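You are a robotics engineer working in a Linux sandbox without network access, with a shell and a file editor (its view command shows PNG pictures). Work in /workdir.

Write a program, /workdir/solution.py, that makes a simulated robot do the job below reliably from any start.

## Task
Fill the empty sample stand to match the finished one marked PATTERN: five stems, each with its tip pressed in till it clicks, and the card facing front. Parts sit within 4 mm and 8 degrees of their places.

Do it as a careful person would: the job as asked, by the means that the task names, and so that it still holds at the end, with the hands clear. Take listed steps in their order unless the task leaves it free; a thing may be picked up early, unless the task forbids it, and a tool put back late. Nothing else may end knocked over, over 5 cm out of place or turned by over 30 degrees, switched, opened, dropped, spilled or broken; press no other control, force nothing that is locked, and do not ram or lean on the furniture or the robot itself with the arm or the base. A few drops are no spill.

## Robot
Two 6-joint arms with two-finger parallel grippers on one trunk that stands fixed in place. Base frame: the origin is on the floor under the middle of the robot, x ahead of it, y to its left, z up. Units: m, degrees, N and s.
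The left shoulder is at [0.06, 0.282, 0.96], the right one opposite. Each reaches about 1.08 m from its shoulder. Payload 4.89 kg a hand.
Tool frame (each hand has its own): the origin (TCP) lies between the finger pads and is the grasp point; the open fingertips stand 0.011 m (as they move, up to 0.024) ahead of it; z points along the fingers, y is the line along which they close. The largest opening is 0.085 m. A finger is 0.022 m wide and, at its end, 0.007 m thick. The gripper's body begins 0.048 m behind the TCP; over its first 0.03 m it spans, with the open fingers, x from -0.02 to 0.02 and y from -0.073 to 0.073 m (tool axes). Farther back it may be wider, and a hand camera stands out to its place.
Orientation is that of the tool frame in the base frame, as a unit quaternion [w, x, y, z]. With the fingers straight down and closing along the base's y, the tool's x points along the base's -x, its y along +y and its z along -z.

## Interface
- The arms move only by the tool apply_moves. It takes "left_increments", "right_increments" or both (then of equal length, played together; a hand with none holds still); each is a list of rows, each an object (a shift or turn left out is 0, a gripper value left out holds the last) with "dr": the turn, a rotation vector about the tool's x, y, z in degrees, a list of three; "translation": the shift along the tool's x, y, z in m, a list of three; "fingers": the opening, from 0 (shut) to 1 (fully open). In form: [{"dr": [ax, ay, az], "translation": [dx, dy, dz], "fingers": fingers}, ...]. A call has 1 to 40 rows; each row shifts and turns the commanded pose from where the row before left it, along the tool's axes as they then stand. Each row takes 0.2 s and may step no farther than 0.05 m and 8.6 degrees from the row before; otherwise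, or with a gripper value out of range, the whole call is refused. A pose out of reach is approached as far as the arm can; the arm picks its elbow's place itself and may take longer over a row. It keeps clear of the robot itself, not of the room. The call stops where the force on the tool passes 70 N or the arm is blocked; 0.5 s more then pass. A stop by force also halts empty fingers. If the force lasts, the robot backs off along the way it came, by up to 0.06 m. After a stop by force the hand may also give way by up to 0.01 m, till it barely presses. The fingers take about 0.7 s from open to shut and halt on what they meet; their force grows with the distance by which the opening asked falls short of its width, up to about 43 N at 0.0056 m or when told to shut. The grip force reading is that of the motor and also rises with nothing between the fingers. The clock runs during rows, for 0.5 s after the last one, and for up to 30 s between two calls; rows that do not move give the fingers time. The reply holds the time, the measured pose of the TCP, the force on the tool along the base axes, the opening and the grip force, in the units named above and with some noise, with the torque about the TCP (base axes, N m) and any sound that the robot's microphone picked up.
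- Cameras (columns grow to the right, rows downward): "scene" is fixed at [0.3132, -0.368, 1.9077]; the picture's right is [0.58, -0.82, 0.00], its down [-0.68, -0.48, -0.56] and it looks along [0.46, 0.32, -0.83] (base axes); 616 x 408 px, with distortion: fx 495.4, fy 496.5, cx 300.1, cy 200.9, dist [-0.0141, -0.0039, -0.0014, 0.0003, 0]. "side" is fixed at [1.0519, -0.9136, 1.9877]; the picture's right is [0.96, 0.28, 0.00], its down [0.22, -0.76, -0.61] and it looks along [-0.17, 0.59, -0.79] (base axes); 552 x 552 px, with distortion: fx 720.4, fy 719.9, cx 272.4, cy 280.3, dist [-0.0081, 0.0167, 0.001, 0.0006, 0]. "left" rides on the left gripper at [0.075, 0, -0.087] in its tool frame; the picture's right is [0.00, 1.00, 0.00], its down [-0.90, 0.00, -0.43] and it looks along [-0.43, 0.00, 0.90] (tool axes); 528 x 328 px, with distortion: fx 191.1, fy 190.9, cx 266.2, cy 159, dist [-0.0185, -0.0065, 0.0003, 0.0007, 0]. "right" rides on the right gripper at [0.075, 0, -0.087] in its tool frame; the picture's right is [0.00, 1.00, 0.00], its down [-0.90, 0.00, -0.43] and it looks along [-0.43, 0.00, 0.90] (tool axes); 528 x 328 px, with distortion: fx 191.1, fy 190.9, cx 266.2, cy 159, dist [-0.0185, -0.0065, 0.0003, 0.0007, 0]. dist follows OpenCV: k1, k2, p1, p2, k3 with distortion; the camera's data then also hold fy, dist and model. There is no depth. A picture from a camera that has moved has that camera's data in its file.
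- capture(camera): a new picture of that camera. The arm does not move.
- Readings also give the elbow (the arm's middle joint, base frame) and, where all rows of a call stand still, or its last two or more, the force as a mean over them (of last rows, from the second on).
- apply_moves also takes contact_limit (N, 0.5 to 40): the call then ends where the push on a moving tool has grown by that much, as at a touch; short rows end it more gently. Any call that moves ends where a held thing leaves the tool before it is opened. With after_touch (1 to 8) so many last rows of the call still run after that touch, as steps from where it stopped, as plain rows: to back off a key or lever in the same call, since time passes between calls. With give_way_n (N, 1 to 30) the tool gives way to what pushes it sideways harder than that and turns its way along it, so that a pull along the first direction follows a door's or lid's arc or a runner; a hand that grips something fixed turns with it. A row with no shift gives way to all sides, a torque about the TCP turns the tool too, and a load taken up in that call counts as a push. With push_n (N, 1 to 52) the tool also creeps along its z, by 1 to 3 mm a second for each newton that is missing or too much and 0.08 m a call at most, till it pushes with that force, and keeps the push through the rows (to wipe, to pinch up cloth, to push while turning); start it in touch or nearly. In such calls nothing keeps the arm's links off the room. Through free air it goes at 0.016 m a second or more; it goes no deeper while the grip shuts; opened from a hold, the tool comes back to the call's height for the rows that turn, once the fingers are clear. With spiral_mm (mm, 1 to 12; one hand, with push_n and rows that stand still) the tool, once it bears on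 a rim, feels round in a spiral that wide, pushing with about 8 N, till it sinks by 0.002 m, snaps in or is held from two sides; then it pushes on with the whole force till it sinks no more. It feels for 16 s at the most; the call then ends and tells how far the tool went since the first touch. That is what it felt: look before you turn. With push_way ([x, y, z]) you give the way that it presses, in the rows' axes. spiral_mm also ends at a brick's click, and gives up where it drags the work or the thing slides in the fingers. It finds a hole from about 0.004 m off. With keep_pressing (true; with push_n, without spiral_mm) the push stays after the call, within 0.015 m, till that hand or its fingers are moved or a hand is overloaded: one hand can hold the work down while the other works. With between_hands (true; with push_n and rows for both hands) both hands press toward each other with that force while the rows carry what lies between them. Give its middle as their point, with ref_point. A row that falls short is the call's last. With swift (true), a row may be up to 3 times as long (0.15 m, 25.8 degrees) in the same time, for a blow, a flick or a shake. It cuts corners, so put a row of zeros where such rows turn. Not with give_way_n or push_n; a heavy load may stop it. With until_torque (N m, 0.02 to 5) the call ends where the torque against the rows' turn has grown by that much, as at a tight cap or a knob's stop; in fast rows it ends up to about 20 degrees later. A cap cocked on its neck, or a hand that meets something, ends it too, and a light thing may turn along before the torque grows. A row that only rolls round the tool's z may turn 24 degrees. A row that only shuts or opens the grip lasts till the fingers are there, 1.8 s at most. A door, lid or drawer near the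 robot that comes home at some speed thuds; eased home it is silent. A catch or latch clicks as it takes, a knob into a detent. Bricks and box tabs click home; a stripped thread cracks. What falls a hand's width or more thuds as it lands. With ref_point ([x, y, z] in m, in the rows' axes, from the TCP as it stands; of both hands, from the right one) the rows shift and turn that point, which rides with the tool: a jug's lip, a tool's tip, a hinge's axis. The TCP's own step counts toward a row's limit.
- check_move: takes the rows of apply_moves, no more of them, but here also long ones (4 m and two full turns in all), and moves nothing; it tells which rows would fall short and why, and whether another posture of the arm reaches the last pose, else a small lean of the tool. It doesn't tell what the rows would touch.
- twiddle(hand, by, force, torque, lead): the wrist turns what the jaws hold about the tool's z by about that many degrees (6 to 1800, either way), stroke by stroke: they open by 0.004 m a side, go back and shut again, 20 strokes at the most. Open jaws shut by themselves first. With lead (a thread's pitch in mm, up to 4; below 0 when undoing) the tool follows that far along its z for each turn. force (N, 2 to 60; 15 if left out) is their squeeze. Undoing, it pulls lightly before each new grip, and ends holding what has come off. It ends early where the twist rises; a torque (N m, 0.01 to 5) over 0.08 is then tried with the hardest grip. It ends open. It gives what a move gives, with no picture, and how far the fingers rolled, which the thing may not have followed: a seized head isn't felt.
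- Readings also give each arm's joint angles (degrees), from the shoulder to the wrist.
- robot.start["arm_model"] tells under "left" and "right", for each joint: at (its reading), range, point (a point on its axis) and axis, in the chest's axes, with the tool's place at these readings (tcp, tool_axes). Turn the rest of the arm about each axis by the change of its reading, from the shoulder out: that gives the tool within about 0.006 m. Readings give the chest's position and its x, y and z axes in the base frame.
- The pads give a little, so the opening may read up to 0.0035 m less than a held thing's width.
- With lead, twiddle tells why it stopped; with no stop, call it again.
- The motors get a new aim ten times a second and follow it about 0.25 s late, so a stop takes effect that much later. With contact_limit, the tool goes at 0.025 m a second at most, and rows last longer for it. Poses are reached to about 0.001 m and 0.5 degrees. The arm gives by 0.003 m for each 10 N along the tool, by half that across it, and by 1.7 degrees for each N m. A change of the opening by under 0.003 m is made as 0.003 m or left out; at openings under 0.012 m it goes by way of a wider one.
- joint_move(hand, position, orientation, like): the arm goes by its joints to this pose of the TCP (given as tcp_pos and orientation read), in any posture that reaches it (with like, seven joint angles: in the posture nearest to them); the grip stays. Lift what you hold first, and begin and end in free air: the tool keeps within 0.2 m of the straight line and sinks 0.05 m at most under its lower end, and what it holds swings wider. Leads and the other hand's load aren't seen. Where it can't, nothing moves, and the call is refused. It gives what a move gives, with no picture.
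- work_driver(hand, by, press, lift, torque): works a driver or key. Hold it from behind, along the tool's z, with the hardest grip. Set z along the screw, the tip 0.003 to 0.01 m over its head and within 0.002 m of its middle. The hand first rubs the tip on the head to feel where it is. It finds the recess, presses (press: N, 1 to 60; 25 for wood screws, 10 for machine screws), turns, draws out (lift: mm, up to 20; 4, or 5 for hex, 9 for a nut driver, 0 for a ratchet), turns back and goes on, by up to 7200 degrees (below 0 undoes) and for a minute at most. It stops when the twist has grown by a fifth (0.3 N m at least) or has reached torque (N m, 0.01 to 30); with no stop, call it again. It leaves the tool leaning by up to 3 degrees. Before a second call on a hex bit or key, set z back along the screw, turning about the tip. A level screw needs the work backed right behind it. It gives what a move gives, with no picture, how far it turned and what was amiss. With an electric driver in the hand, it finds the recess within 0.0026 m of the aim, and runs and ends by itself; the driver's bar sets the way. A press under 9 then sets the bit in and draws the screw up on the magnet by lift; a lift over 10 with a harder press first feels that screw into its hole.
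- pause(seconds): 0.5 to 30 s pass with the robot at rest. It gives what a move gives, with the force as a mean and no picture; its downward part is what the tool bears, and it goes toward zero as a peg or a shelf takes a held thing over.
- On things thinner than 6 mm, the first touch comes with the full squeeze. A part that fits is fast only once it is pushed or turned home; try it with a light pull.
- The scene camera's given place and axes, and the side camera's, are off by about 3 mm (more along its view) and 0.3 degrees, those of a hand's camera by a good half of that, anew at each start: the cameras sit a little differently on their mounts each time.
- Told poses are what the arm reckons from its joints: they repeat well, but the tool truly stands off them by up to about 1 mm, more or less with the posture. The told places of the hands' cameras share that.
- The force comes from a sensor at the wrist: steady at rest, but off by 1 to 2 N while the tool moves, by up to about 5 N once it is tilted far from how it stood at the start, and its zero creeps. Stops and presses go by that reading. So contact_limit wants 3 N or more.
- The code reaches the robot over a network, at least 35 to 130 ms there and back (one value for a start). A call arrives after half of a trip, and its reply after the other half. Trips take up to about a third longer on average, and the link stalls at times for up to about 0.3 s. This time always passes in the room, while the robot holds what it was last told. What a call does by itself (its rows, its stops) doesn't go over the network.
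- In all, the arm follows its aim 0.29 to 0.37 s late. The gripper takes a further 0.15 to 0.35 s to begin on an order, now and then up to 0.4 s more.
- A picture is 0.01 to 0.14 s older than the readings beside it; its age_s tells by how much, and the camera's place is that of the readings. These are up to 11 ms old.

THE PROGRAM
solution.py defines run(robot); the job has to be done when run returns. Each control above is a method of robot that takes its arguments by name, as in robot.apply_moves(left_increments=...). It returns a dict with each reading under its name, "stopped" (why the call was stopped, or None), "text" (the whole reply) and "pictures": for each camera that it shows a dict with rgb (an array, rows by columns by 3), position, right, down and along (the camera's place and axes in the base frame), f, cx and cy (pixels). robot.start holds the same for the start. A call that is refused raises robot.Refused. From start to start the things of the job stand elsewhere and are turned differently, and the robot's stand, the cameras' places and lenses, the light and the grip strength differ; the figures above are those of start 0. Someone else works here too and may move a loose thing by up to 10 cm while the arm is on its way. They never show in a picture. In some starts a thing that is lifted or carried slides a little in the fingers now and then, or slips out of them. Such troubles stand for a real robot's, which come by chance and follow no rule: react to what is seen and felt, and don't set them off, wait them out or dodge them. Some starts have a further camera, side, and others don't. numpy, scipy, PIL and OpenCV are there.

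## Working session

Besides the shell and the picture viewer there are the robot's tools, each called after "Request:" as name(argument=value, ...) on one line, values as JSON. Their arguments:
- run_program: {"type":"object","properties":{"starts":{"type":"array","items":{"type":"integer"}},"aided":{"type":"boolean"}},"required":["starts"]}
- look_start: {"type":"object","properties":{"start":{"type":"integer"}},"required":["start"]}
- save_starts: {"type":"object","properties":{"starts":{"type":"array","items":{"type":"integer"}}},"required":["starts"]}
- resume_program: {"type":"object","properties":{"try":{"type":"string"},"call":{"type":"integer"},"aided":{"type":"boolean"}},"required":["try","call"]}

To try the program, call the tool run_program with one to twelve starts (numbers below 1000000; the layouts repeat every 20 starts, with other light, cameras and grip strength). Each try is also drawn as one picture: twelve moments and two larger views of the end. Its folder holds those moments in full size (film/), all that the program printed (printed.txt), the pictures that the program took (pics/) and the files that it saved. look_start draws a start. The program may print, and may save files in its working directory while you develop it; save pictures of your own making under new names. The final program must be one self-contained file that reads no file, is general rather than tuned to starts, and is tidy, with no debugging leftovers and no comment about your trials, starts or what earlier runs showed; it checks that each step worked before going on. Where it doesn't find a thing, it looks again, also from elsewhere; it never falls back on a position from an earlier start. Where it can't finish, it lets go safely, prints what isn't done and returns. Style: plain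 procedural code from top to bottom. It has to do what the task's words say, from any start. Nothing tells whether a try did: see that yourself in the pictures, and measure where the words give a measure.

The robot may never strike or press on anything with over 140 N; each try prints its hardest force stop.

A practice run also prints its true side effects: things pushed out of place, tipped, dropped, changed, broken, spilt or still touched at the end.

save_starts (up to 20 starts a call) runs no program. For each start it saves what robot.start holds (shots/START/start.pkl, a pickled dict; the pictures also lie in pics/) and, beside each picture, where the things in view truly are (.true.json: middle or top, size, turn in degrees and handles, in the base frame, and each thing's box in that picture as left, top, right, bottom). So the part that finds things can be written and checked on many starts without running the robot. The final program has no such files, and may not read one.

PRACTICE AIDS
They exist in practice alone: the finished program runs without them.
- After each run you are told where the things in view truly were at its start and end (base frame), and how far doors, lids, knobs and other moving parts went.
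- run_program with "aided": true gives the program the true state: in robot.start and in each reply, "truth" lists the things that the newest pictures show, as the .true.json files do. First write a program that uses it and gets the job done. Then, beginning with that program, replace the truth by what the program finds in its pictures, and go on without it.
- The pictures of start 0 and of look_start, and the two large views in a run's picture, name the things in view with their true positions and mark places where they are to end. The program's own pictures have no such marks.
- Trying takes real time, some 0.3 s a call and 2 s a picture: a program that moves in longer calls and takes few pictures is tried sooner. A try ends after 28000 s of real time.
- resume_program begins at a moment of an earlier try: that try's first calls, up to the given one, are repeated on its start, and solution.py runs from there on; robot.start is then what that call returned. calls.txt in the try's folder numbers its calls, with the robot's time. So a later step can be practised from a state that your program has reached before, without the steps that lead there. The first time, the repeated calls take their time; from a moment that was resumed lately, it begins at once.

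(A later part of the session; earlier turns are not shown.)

View /workdir/v/a.png

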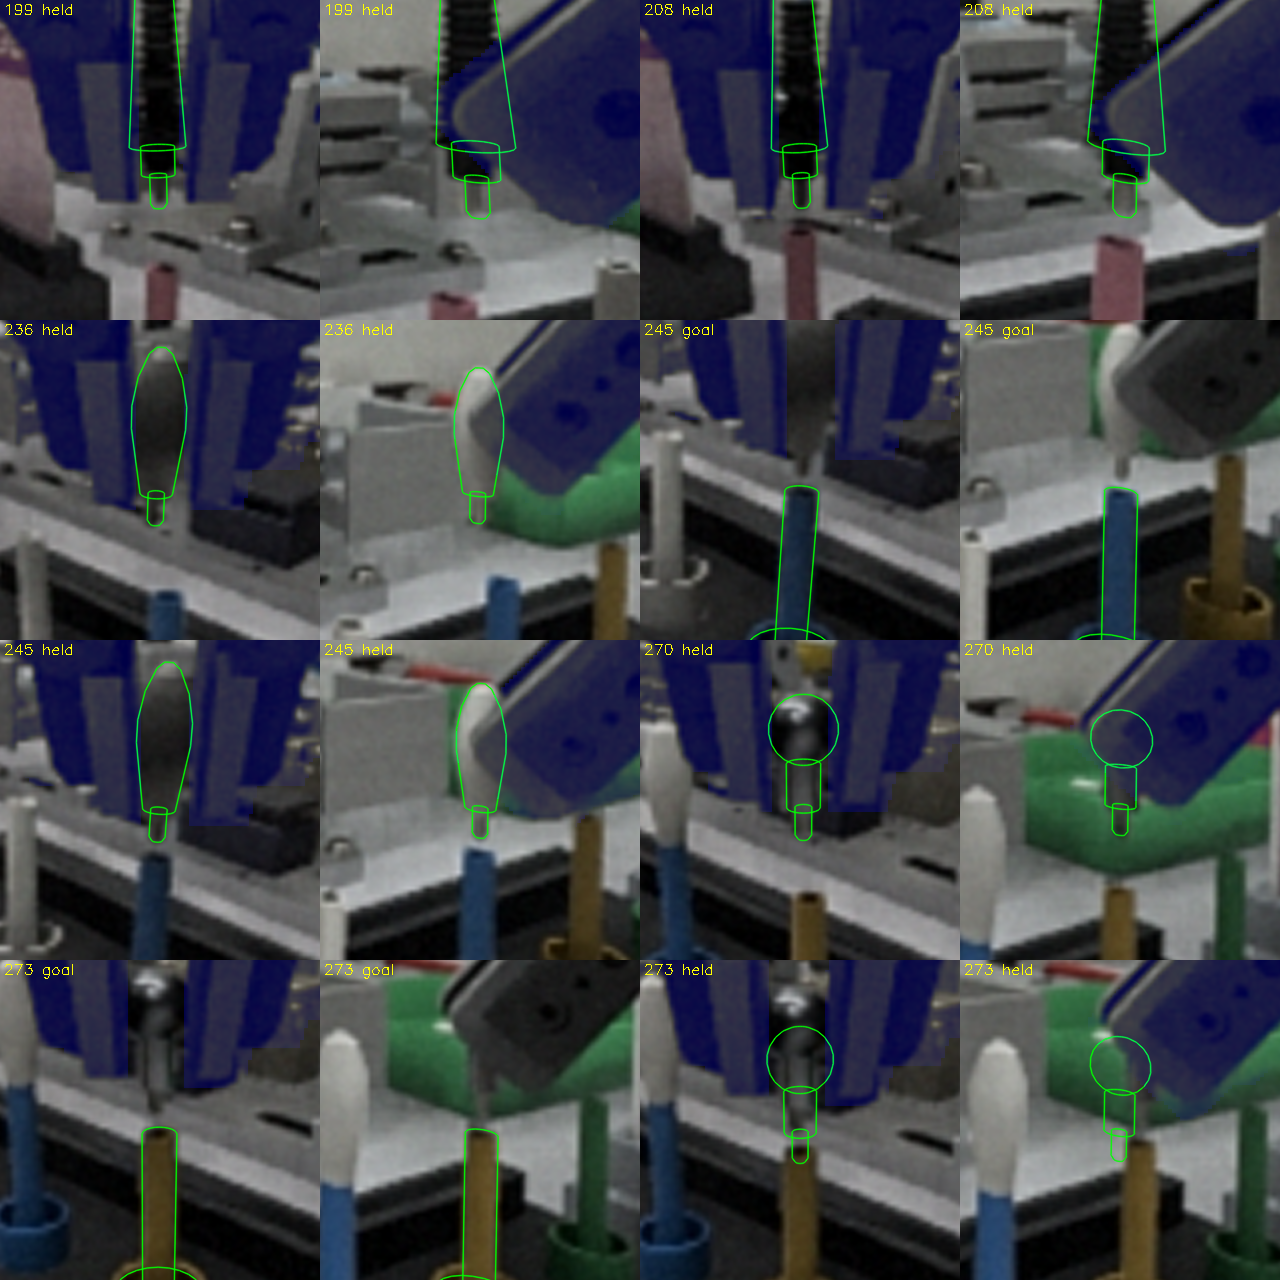

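```bash
cd /workdir && cat mk.sh && wc -l src/* && cat src/p1.py src/p2.py
```

```text
cd /workdir; cat src/p1.py src/p2.py src/p3.py src/p4.py src/p5.py src/dev.py > solution.py; python3 -c "import ast;ast.parse(open(\"solution.py\").read())"; wc -l solution.py
   19 src/c1.py
   22 src/c2.py
   49 src/dev.py
  290 src/p1.py
  201 src/p2.py
  306 src/p3.py
  181 src/p4.py
  419 src/p5.py
 1487 total
"""Fill the empty sample stand to match the one marked PATTERN.

Lengths are in metres and angles in degrees.  A pose is (position, rotation matrix) in the base
frame; a "spot" is (x, y, yaw) of a thing that stands flat on the bench, with its own x pointing
away from the robot.
"""
import functools
import itertools
from types import SimpleNamespace

import cv2
import numpy as np
from scipy.optimize import linear_sum_assignment
from scipy.spatial import cKDTree
from scipy.spatial.transform import Rotation

# ---------------------------------------------------------------- geometry

UP = np.array([0.0, 0.0, 1.0])
FINGERS_DOWN = np.diag([-1.0, 1.0, -1.0])
BENCH = 0.75
SKYLINE = 0.875


class Setback(Exception):
    """A step did not work out; the job goes on after a fresh look."""


def unit(v):
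    return np.asarray(v, float) / max(np.linalg.norm(v), 1e-12)


def turn(axis, degrees=1.0):
    return Rotation.from_rotvec(np.asarray(axis, float) * degrees, degrees=True).as_matrix()


def heading(degrees):
    return np.array([np.cos(np.radians(degrees)), np.sin(np.radians(degrees)), 0.0])


def bearing(v):
    return np.degrees(np.arctan2(v[1], v[0]))


def wrap(degrees):
    return (degrees + 180.0) % 360.0 - 180.0


def swing(a, b):
    """Rotation vector of the shortest turn from direction a to direction b."""
    cross = np.cross(unit(a), unit(b))
    return unit(cross) * np.degrees(np.arctan2(np.linalg.norm(cross), unit(a) @ unit(b)))


def tool(azimuth, tilt, roll=0.0):
    """Fingers down, leaning to point along the azimuth; the camera is on the rear side."""
    return turn(UP, azimuth) @ turn([1, 0, 0], roll) @ turn([0, 1, 0], -tilt) @ FINGERS_DOWN


def on_bench(spot):
    return np.array([spot[0], spot[1], BENCH]), turn(UP, spot[2])


def carry(pose, points):
    return np.asarray(points, float) @ pose[1].T + pose[0]


def local(pose, points):
    return (np.asarray(points, float) - pose[0]) @ pose[1]


def compose(outer, inner):
    return carry(outer, inner[0]), outer[1] @ inner[1]


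def inverse(pose):
    return -pose[0] @ pose[1], pose[1].T


def shifted(pose, by):
    return pose[0] + np.asarray(by, float), pose[1]


def grid(*axes):
    return np.array(list(itertools.product(*axes)), float)


def span(reach, step):
    return np.arange(-round(reach / step), round(reach / step) + 1) * step


def block(x, y, z):
    """Corners of a box given in mm."""
    return grid(x, y, z) / 1000


def lathe(*profile, at=(0, 0)):
    """Points of a convex round body from (height, radius) pairs in mm."""
    return np.array([[at[0] + r * np.cos(a), at[1] + r * np.sin(a), h] for h, r in profile
                     for a in np.arange(24) * np.pi / 12]) / 1000


# ---------------------------------------------------------------- reach and clearance

SIDE = {"left": 1, "right": -1}
OTHER = {"left": "right", "right": "left"}
SHOULDER = {hand: np.array([0.06, side * 0.42, 0.96]) for hand, side in SIDE.items()}
JOINT_LOW = np.array([-165, -90, 14, -60, 20, -170])
JOINT_HIGH = np.array([165, 105, 160, 268, 160, 170])
FULL_OPENING = 0.085


def posture(hand, pose):
    """Joint angles and the centres of the wrist's housings, or None if out of reach."""
    side, (position, axes) = SIDE[hand], pose
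    wrist = position - 0.242 * axes[:, 2]
    away = wrist - SHOULDER[hand]
    if np.hypot(*away[:2]) < 0.2:
        return None
    pan = bearing(away) + side * np.degrees(np.arcsin(0.134 / np.hypot(*away[:2])))
    ahead, across = heading(pan), heading(pan + 90)
    link = unit(np.cross(axes[:, 2], across))
    out, high = (away - 0.1 * link) @ ahead, (away - 0.1 * link)[2]
    bend = (out ** 2 + high ** 2 - 0.425 ** 2 - 0.392 ** 2) / (2 * 0.425 * 0.392)
    if abs(bend) >= 1:
        return None
    elbow = np.arccos(bend)
    lift = np.arctan2(out, high) - np.arctan2(0.392 * np.sin(elbow), 0.425 + 0.392 * bend)
    level = np.cross(across, link)
    joints = np.degrees([
        -side * np.radians(pan), lift, elbow, lift + elbow - np.arctan2(-link[2], link @ ahead),
        np.pi / 2 + np.arctan2(side * np.cross(level, axes[:, 2]) @ link, level @ axes[:, 2]),
        np.arctan2(side * np.cross(link, axes[:, 0]) @ axes[:, 2], -link @ axes[:, 0])])
    if (joints < JOINT_LOW).any() or (joints > JOINT_HIGH).any():
        return None
    housing = wrist - 0.1 * link
    return joints, np.array([wrist, housing, housing + side * 0.134 * across])


def within_reach(hand, pose):
    """The pose, drawn in toward the shoulder as far as it takes to reach it."""
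    inward = unit((SHOULDER[hand] - pose[0]) * [1, 1, 0])
    nearer = (shifted(pose, back * inward) for back in np.arange(0, 0.25, 0.005))
    return next((trial for trial in nearer if posture(hand, trial)), pose)


def finger_end(opening):
    """How far the fingertips stand ahead of the TCP."""
    return np.sqrt(0.0571 ** 2 - (opening / 2 - 0.0052) ** 2) - 0.0329


def hand_sections(opening):
    """The gripper as lofts of (z, x from, x to, half width) in mm."""
    end, half = finger_end(opening) * 1000, opening * 500
    return [[(end, -11, 11, half + 8), (end - 5, -11, 11, half + 13), (end - 22, -11, 11, half + 15),
             (end - 25, -17, 17, half + 22), (end - 44, -19, 19, half + 34),
             (-65, -20, 20, 66 + 0.3 * half), (-80, -36, 36, 60), (-95, -39, 39, 42),
             (-200, -42, 42, 42)],
            [(-79, -58, -30, 26), (-121, -58, -30, 26)],
            [(-79, 40, 104, 15), (-113, 40, 104, 15)]]


@functools.lru_cache(None)
def hand_points(opening):
    """Points on the gripper's surface, in the tool frame."""
    points = []
    for loft in hand_sections(opening):
        for a, b in zip(loft, loft[1:]):
            for z, x0, x1, y in np.linspace(a, b, int((a[0] - b[0]) / 10) + 2):
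                xs = np.linspace(x0, x1, int((x1 - x0) / 9) + 2)
                ys = np.linspace(-y, y, int(y / 4.5) + 2)
                points += [block(xs, (-y, y), [z]), block((x0, x1), ys, [z])]
    return np.vstack(points)


def prism(spot, x, y, height):
    """An obstacle on the bench: a box given in mm in the frame of a spot."""
    centre = carry(on_bench(spot), [sum(x) / 2000, sum(y) / 2000, 0])
    return [centre[0], centre[1], *heading(spot[2])[:2], (x[1] - x[0]) / 2000, (y[1] - y[0]) / 2000,
            BENCH + height / 1000]


def distance(points, prisms):
    """Distance from each point to the nearest obstacle; negative inside one."""
    x, y, cos, sin, half_x, half_y, top = np.array(prisms).T
    dx, dy = points[:, :1] - x, points[:, 1:2] - y
    gaps = np.array([abs(dx * cos + dy * sin) - half_x, abs(dy * cos - dx * sin) - half_y,
                     points[:, 2:] - top])
    return (np.linalg.norm(np.maximum(gaps, 0), axis=0) + np.minimum(gaps.max(0), 0)).min(1)


def clearance(hand, pose, shape, prisms):
    """Least gap between the hand and the obstacles; -1 if the pose is out of reach."""
    arm = posture(hand, pose)
    if arm is None or posture(hand, shifted(pose, 0.03 * UP)) is None:
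        return -1.0
    points = carry(pose, shape)
    return min(distance(points, prisms).min(), points[shape[:, 2] < -0.04, 2].min() - BENCH,
               distance(arm[1], prisms).min() - 0.07, arm[1][:, 2].min() - BENCH - 0.07)


# ---------------------------------------------------------------- motion

def measured(cell, hand):
    w, x, y, z = cell.reading[hand + "_orientation"]
    return np.array(cell.reading[hand + "_tcp_pos"]), Rotation.from_quat([x, y, z, w]).as_matrix()


def opening(cell, hand):
    return float(np.clip(cell.reading[hand + "_opening"], 0, FULL_OPENING))


def load(cell, hand):
    return cell.reading[hand + "_ft_force"][2]


def lean_and_azimuth(axes):
    lean = swing(-UP, axes[:, 2])
    return lean, bearing((turn(lean, -1) @ axes @ FINGERS_DOWN)[:, 0])


def poses_between(hand, start, goal, step):
    """A straight path on which the wrist rolls the way that keeps it inside its range."""
    (lean0, azimuth0), (lean1, azimuth1) = lean_and_azimuth(start[1]), lean_and_azimuth(goal[1])
    twist = wrap(azimuth1 - azimuth0)
    first, last = posture(hand, start), posture(hand, goal)
    if first and last:
        change = last[0] - first[0]
        twist += 360 * round((SIDE[hand] * (change[5] - change[0]) - twist) / 360)
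    count = int(np.ceil(max(np.linalg.norm(goal[0] - start[0]) / step - 1e-3,
                            (np.linalg.norm(lean1 - lean0) + abs(twist)) / 8 - 1e-3, 1)))
    return [(start[0] + (goal[0] - start[0]) * t,
             turn(lean0 + (lean1 - lean0) * t) @ tool(azimuth0 + twist * t, 0))
            for t in np.arange(1, count + 1) / count]


def move(cell, hand, *goals, step=0.03, fingers=None, rest=1, touch=None):
    """Go through the poses in straight lines.  Returns True if a touch ended the move.

    The robot takes rows to 0.1 mm and 0.01 degrees, so the commanded pose is tracked with rows
    that are rounded likewise."""
    path = [cell.aim[hand]]
    for goal in goals:
        path += poses_between(hand, path[-1], goal, step)
    path = path[1:] + [path[-1]] * rest
    options = {"contact_limit": touch} if touch else {}
    for first in range(0, len(path), 40):
        rows = []
        for position, axes in path[first:first + 40]:
            here, facing = cell.aim[hand]
            shift = np.round((position - here) @ facing, 4)
            spin = np.round(Rotation.from_matrix(facing.T @ axes).as_rotvec(degrees=True), 2)
            cell.aim[hand] = here + facing @ shift, facing @ turn(spin)
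            rows.append({"translation": shift.tolist(), "dr": spin.tolist()})
        if fingers is not None:
            rows[0]["fingers"] = min(fingers / FULL_OPENING, 1.0)
        cell.reading = cell.robot.apply_moves(**{hand + "_increments": rows}, **options)
        if cell.reading["stopped"]:
            cell.aim[hand] = measured(cell, hand)
            if touch:
                return True
            raise Setback(f"the {hand} hand's move was cut short: {cell.reading['stopped']}")
    return False


def set_fingers(cell, hand, width):
    move(cell, hand, fingers=width)
    return opening(cell, hand)


def travel(cell, hand, goal, fingers=None):
    """Rise clear of everything on the bench, cross over, and come straight down to the goal."""
    start, shape = cell.aim[hand], hand_points(0)
    if cell.held and cell.held.hand == hand:
        shape = np.vstack([shape, carry(cell.held.grip, np.vstack(SHAPES[cell.held.name]))])
    hang = max(-(shape @ axes[2]).min() for _, axes in [start, *poses_between(hand, start, goal, 1)])
    up, over = (shifted(pose, max(SKYLINE + hang - pose[0][2], 0) * UP) for pose in (start, goal))
    path = [pose for a, b in ((start, up), (up, over), (over, goal)) for pose in poses_between(hand, a, b, 0.03)]
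    move(cell, hand, *(within_reach(hand, pose) for pose in path), step=0.045, fingers=fingers)
    error = measured(cell, hand)[0] - cell.aim[hand][0]
    cell.aim[hand] = shifted(cell.aim[hand], error if np.linalg.norm(error) > 0.002 else error / 2)
    if np.linalg.norm(cell.aim[hand][0] - goal[0]) > 0.01:
        raise Setback(f"the {hand} hand fell short of its goal")


def park(cell, hand):
    goal = np.array([0.45, SIDE[hand] * 0.5, 1.0]), tool(0, 0)
    if np.linalg.norm(cell.aim[hand][0] - goal[0]) > 0.01:
        travel(cell, hand, goal)

# ---------------------------------------------------------------- pictures

def picture(cell, hand, raw):
    """A hand camera's picture, with its hand's pose and with colours relative to the bench's."""
    place, mount = cell.mounts[hand]
    axes = np.array([raw["right"], raw["down"], raw["along"]], float)
    facing = axes.T @ mount
    pose = np.array(raw["position"], float) - facing @ place, facing
    pic = SimpleNamespace(hand=hand, raw=raw, axes=axes, pose=pose, image=raw["rgb"].astype(np.float32),
                          eye=carry(pose, place + cell.lens_shift[hand]))
    pic.mask = open_view(pic, finger_bodies(pose, opening(cell, hand)), 1)
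    points = grid(np.arange(*cell.area[:2], 0.005), np.arange(*cell.area[2:], 0.005), [BENCH])
    pixels = project(pic, points[ground(cell, points) == BENCH])
    colours = sample(pic.image, pixels)[sample(pic.mask, pixels) > 0.99]
    if len(colours) > 200:
        ranked = colours[np.argsort(colours.sum(1))]
        cell.white[hand] = ranked[int(0.55 * len(ranked)):int(0.8 * len(ranked))].mean(0)
    pic.image /= cell.white[hand]
    return pic


def take(cell, hand):
    return picture(cell, hand, cell.robot.capture(camera=hand)["pictures"][hand])


def pads(end, width, half=11, thick=8):
    return [block((-half, half), (s * width * 500, s * (width * 500 + thick)),
                  (end * 1000 - 37.5, end * 1000)) for s in (-1, 1)]


def finger_bodies(pose, width):
    """Convex bodies that cover the two fingers."""
    end, half = finger_end(width) * 1000, width * 500
    bodies = pads(end / 1000, width, 10.3)
    for s in (-1, 1):
        bodies.append(block((-11, 10), (s * (half + 7), s * (half + 15)), (end - 50, end - 12)))
        bodies.append(np.vstack([block((-17, 17), (s * (half + 4), s * (half + 23)), [end - 30]),
                                 block((-19, 14), (s * 3, s * 72), [-62])]))
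    bodies.append(block((-20, 14), (-45, 45), (-62, -48)))
    return [carry(pose, body) for body in bodies]


def flatten(pic, points):
    seen = (points - pic.eye) @ pic.axes.T
    return seen[..., :2] / np.maximum(seen[..., 2:], 1e-3)


def project(pic, points):
    x, y = np.moveaxis(np.clip(flatten(pic, points), -2.5, 2.5), -1, 0)
    k1, k2, p1, p2, k3 = pic.raw["dist"]
    r2 = x * x + y * y
    gain = 1 + np.minimum(r2, 3) * (k1 + np.minimum(r2, 3) * (k2 + np.minimum(r2, 3) * k3))
    return np.stack([pic.raw["f"] * (x * gain + 2 * p1 * x * y + p2 * (r2 + 2 * x * x)) + pic.raw["cx"],
                     pic.raw["fy"] * (y * gain + p1 * (r2 + 2 * y * y) + 2 * p2 * x * y) + pic.raw["cy"]],
                    -1)


def sample(image, pixels):
    """Bilinear look-up; zero outside the picture."""
    flat = np.asarray(pixels, np.float32).reshape(-1, 2)
    padded = np.pad(flat, ((0, -len(flat) % 1024 + 1024), (0, 0))).reshape(-1, 1024, 2)
    values = cv2.remap(image, padded[..., 0], padded[..., 1], cv2.INTER_LINEAR)
    return values.reshape(-1, *image.shape[2:])[:len(flat)].reshape(pixels.shape[:-1] + image.shape[2:])


def open_view(pic, bodies, margin=2):
    """Mask of the pixels that the bodies don't cover."""
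    mask = np.ones(pic.image.shape[:2], np.uint8)
    for body in bodies:
        if ((body - pic.eye) @ pic.axes[2]).min() > 0.005:
            cv2.fillConvexPoly(mask, cv2.convexHull(np.round(project(pic, body)).astype(np.int32)), 0)
    size = np.ones((2 * margin + 1,) * 2, np.uint8)
    return cv2.erode(mask, size, borderValue=0).astype(np.float32)


def nearness(pic, points):
    """A weight that favours the pictures taken from close by."""
    return (0.3 / np.linalg.norm(points - pic.eye, axis=-1)) ** 4


def likeness(colours, wanted, shade=0.35, tint=0.12):
    """1 where the colours are the wanted one, falling to 0; shading counts less than hue."""
    def split(c):
        level = np.mean(c, -1, keepdims=True)
        return np.log(level[..., 0] + 0.12), (c - level) / (level + 0.15)

    (level, hue), (level0, hue0) = split(colours), split(np.array(wanted))
    slack = tint + 0.25 * np.linalg.norm(hue0, axis=-1)
    return np.exp(-0.5 * ((level - level0) ** 2 / shade ** 2 + ((hue - hue0) ** 2).sum(-1) / slack ** 2))


# ---------------------------------------------------------------- fitting models to edges

def outline(pic, bodies, overlaps=False):
    """Points along the silhouettes of convex bodies, as weights on the bodies' stacked corners.

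    Returns the two corner indices and the fraction for each point, and its normal in the picture.
    Points that another body covers are left out unless overlaps is set."""
    corners = np.vstack(bodies)
    flat = flatten(pic, corners) * pic.raw["f"]
    firsts = np.cumsum([0] + [len(body) for body in bodies])
    hulls = [a + cv2.convexHull(flat[a:b].astype(np.float32), returnPoints=False)[:, 0]
             for a, b in zip(firsts, firsts[1:])]
    found = []
    for hull in hulls:
        after = np.roll(hull, -1)
        run = np.r_[0, np.cumsum(np.linalg.norm(flat[after] - flat[hull], axis=1))]
        count = int(np.clip(run[-1] / 1.5, 8, 300))
        along = (np.arange(count) + 0.5) * run[-1] / count
        i = np.clip(np.searchsorted(run, along) - 1, 0, len(hull) - 1)
        a, b, part = hull[i], after[i], (along - run[i]) / (run[i + 1] - run[i] + 1e-12)
        at = flat[a] + (flat[b] - flat[a]) * part[:, None]
        keep = np.ones(count, bool)
        for other in [] if overlaps else hulls:
            if other is not hull:
                edge = flat[np.roll(other, -1)] - flat[other]
                out = edge[:, ::-1] * [1, -1] / (np.linalg.norm(edge, axis=1, keepdims=True) + 1e-12)
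                keep &= ((at[:, None] - flat[other]) * out).sum(-1).max(1) > 0.7
        found.append((a[keep], b[keep], part[keep]))
    a, b, part = (np.concatenate(column) for column in zip(*found))
    edge = flat[b] - flat[a]
    return a, b, part[:, None], edge[:, ::-1] * [1, -1] / (np.linalg.norm(edge, axis=1)[:, None] + 1e-12)


def edge_offsets(pic, pixels, normals, reach):
    """Distance in pixels along each normal to the strongest near edge, and its strength."""
    steps = np.arange(-reach - 1, reach + 1.01, 0.5)
    line = pixels[:, None] + steps[:, None] * normals[:, None]
    tangent = (normals[:, ::-1] * [1, -1])[:, None]
    profile = sum(sample(pic.image, line + k * tangent) for k in (-0.8, 0, 0.8)) / 3
    slope = np.linalg.norm(profile[:, 2:] - profile[:, :-2], axis=-1)
    peak = (slope[:, 1:-1] >= slope[:, 2:]) & (slope[:, 1:-1] >= slope[:, :-2])
    best = np.argmax(peak * slope[:, 1:-1] * np.exp(-0.85 * (steps[2:-2] / reach) ** 2), 1)
    rows = np.arange(len(slope))
    before, at, after = (slope[rows, best + k] for k in range(3))
    finer = 0.25 * np.clip((before - after) / np.minimum(before - 2 * at + after, -1e-6), -1, 1)
    return steps[2:-2][best] + finer, at * peak[rows, best]


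def fit(pics, model, guess, spread, reaches=(3, 2, 1.5, 1.5), contrast=0.1, overlaps=False):
    """Adjust the numbers of model(numbers, pic) -> bodies till the outlines lie on edges.

    Returns the numbers and the share of the visible outline that has an edge under it."""
    guess, spread = np.array(guess, float), np.array(spread, float)
    numbers = guess
    for reach in reaches:
        slopes, offsets, weights = [], [], []
        for pic in pics:
            a, b, part, normals = outline(pic, model(numbers, pic), overlaps)
            pixels = []
            for trial in [numbers, *(numbers + np.diag(spread) / 100)]:
                corners = np.vstack(model(trial, pic))
                pixels.append(project(pic, corners[a] * (1 - part) + corners[b] * part))
            seen = sample(pic.mask, pixels[0]) > 0.99
            offset, strength = edge_offsets(pic, pixels[0], normals, reach)
            slopes.append(100 * ((np.array(pixels[1:]) - pixels[0]) * normals).sum(-1).T[seen])
            offsets.append(offset[seen])
            weights.append(np.minimum(strength[seen] / contrast, 1) ** 2)
        slopes, offsets, weights = np.vstack(slopes), np.concatenate(offsets), np.concatenate(weights)
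        if len(offsets) < 8:
            return guess, 0.0
        step = np.zeros(len(guess))
        for scale in (reach, reach / 2, reach / 3, max(reach / 4, 0.4)):
            trust = weights / (1 + ((offsets - slopes @ step) / scale) ** 2) ** 2
            step = np.linalg.solve(slopes.T @ (slopes * trust[:, None]) + np.eye(len(guess)) / 2,
                                   slopes.T @ (trust * offsets) + (guess - numbers) / spread / 2)
        numbers = numbers + step * spread
    return numbers, float(np.mean(weights * (abs(offsets - slopes @ step) < 0.7)))


def edge_scores(pics, bodies, shifts, contrast=0.1, overlaps=False):
    """For each shift of the bodies, how well their outlines meet edges (0 to 1)."""
    total, count = np.zeros(len(shifts)), np.zeros(len(shifts))
    corners = np.vstack(bodies)
    for pic in pics:
        a, b, part, normals = outline(pic, bodies, overlaps)
        pixels = project(pic, corners[a] * (1 - part) + corners[b] * part + shifts[:, None])
        smooth = cv2.GaussianBlur(pic.image, (0, 0), 0.7)
        step = sample(smooth, pixels + 0.7 * normals) - sample(smooth, pixels - 0.7 * normals)
        seen = sample(pic.mask, pixels) > 0.99
        total += (np.tanh(np.linalg.norm(step, axis=-1) / (2 * contrast)) * seen).sum(1)
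        count += seen.sum(1)
    return total / np.maximum(count, 0.5 * count.max() + 10)


def calibrate(cell, hand, pics):
    """Find the camera's true place on the hand from the open fingers in its pictures."""
    bare = [SimpleNamespace(**{**vars(pic), "mask": open_view(pic, finger_bodies(pic.pose, FULL_OPENING)[2:], 1)})
            for pic in pics]
    shape = pads(0.0099, FULL_OPENING, 9.7)
    steps = span(0.005, 0.001)
    shifts = grid(steps, steps, 2 * steps) @ cell.mounts[hand][1]
    scores = sum(edge_scores([pic], [carry(pic.pose, pad) for pad in shape], -shifts @ pic.pose[1].T, 0.25)
                 for pic in bare)
    shift, _ = fit(bare, lambda n, pic: [carry(pic.pose, pad - n) for pad in shape],
                   shifts[scores.argmax()], [0.003] * 3, contrast=0.2)
    cell.lens_shift[hand] = cell.lens_shift[hand] + shift
    for pic in pics:
        pic.eye = pic.eye + pic.pose[1] @ shift
```

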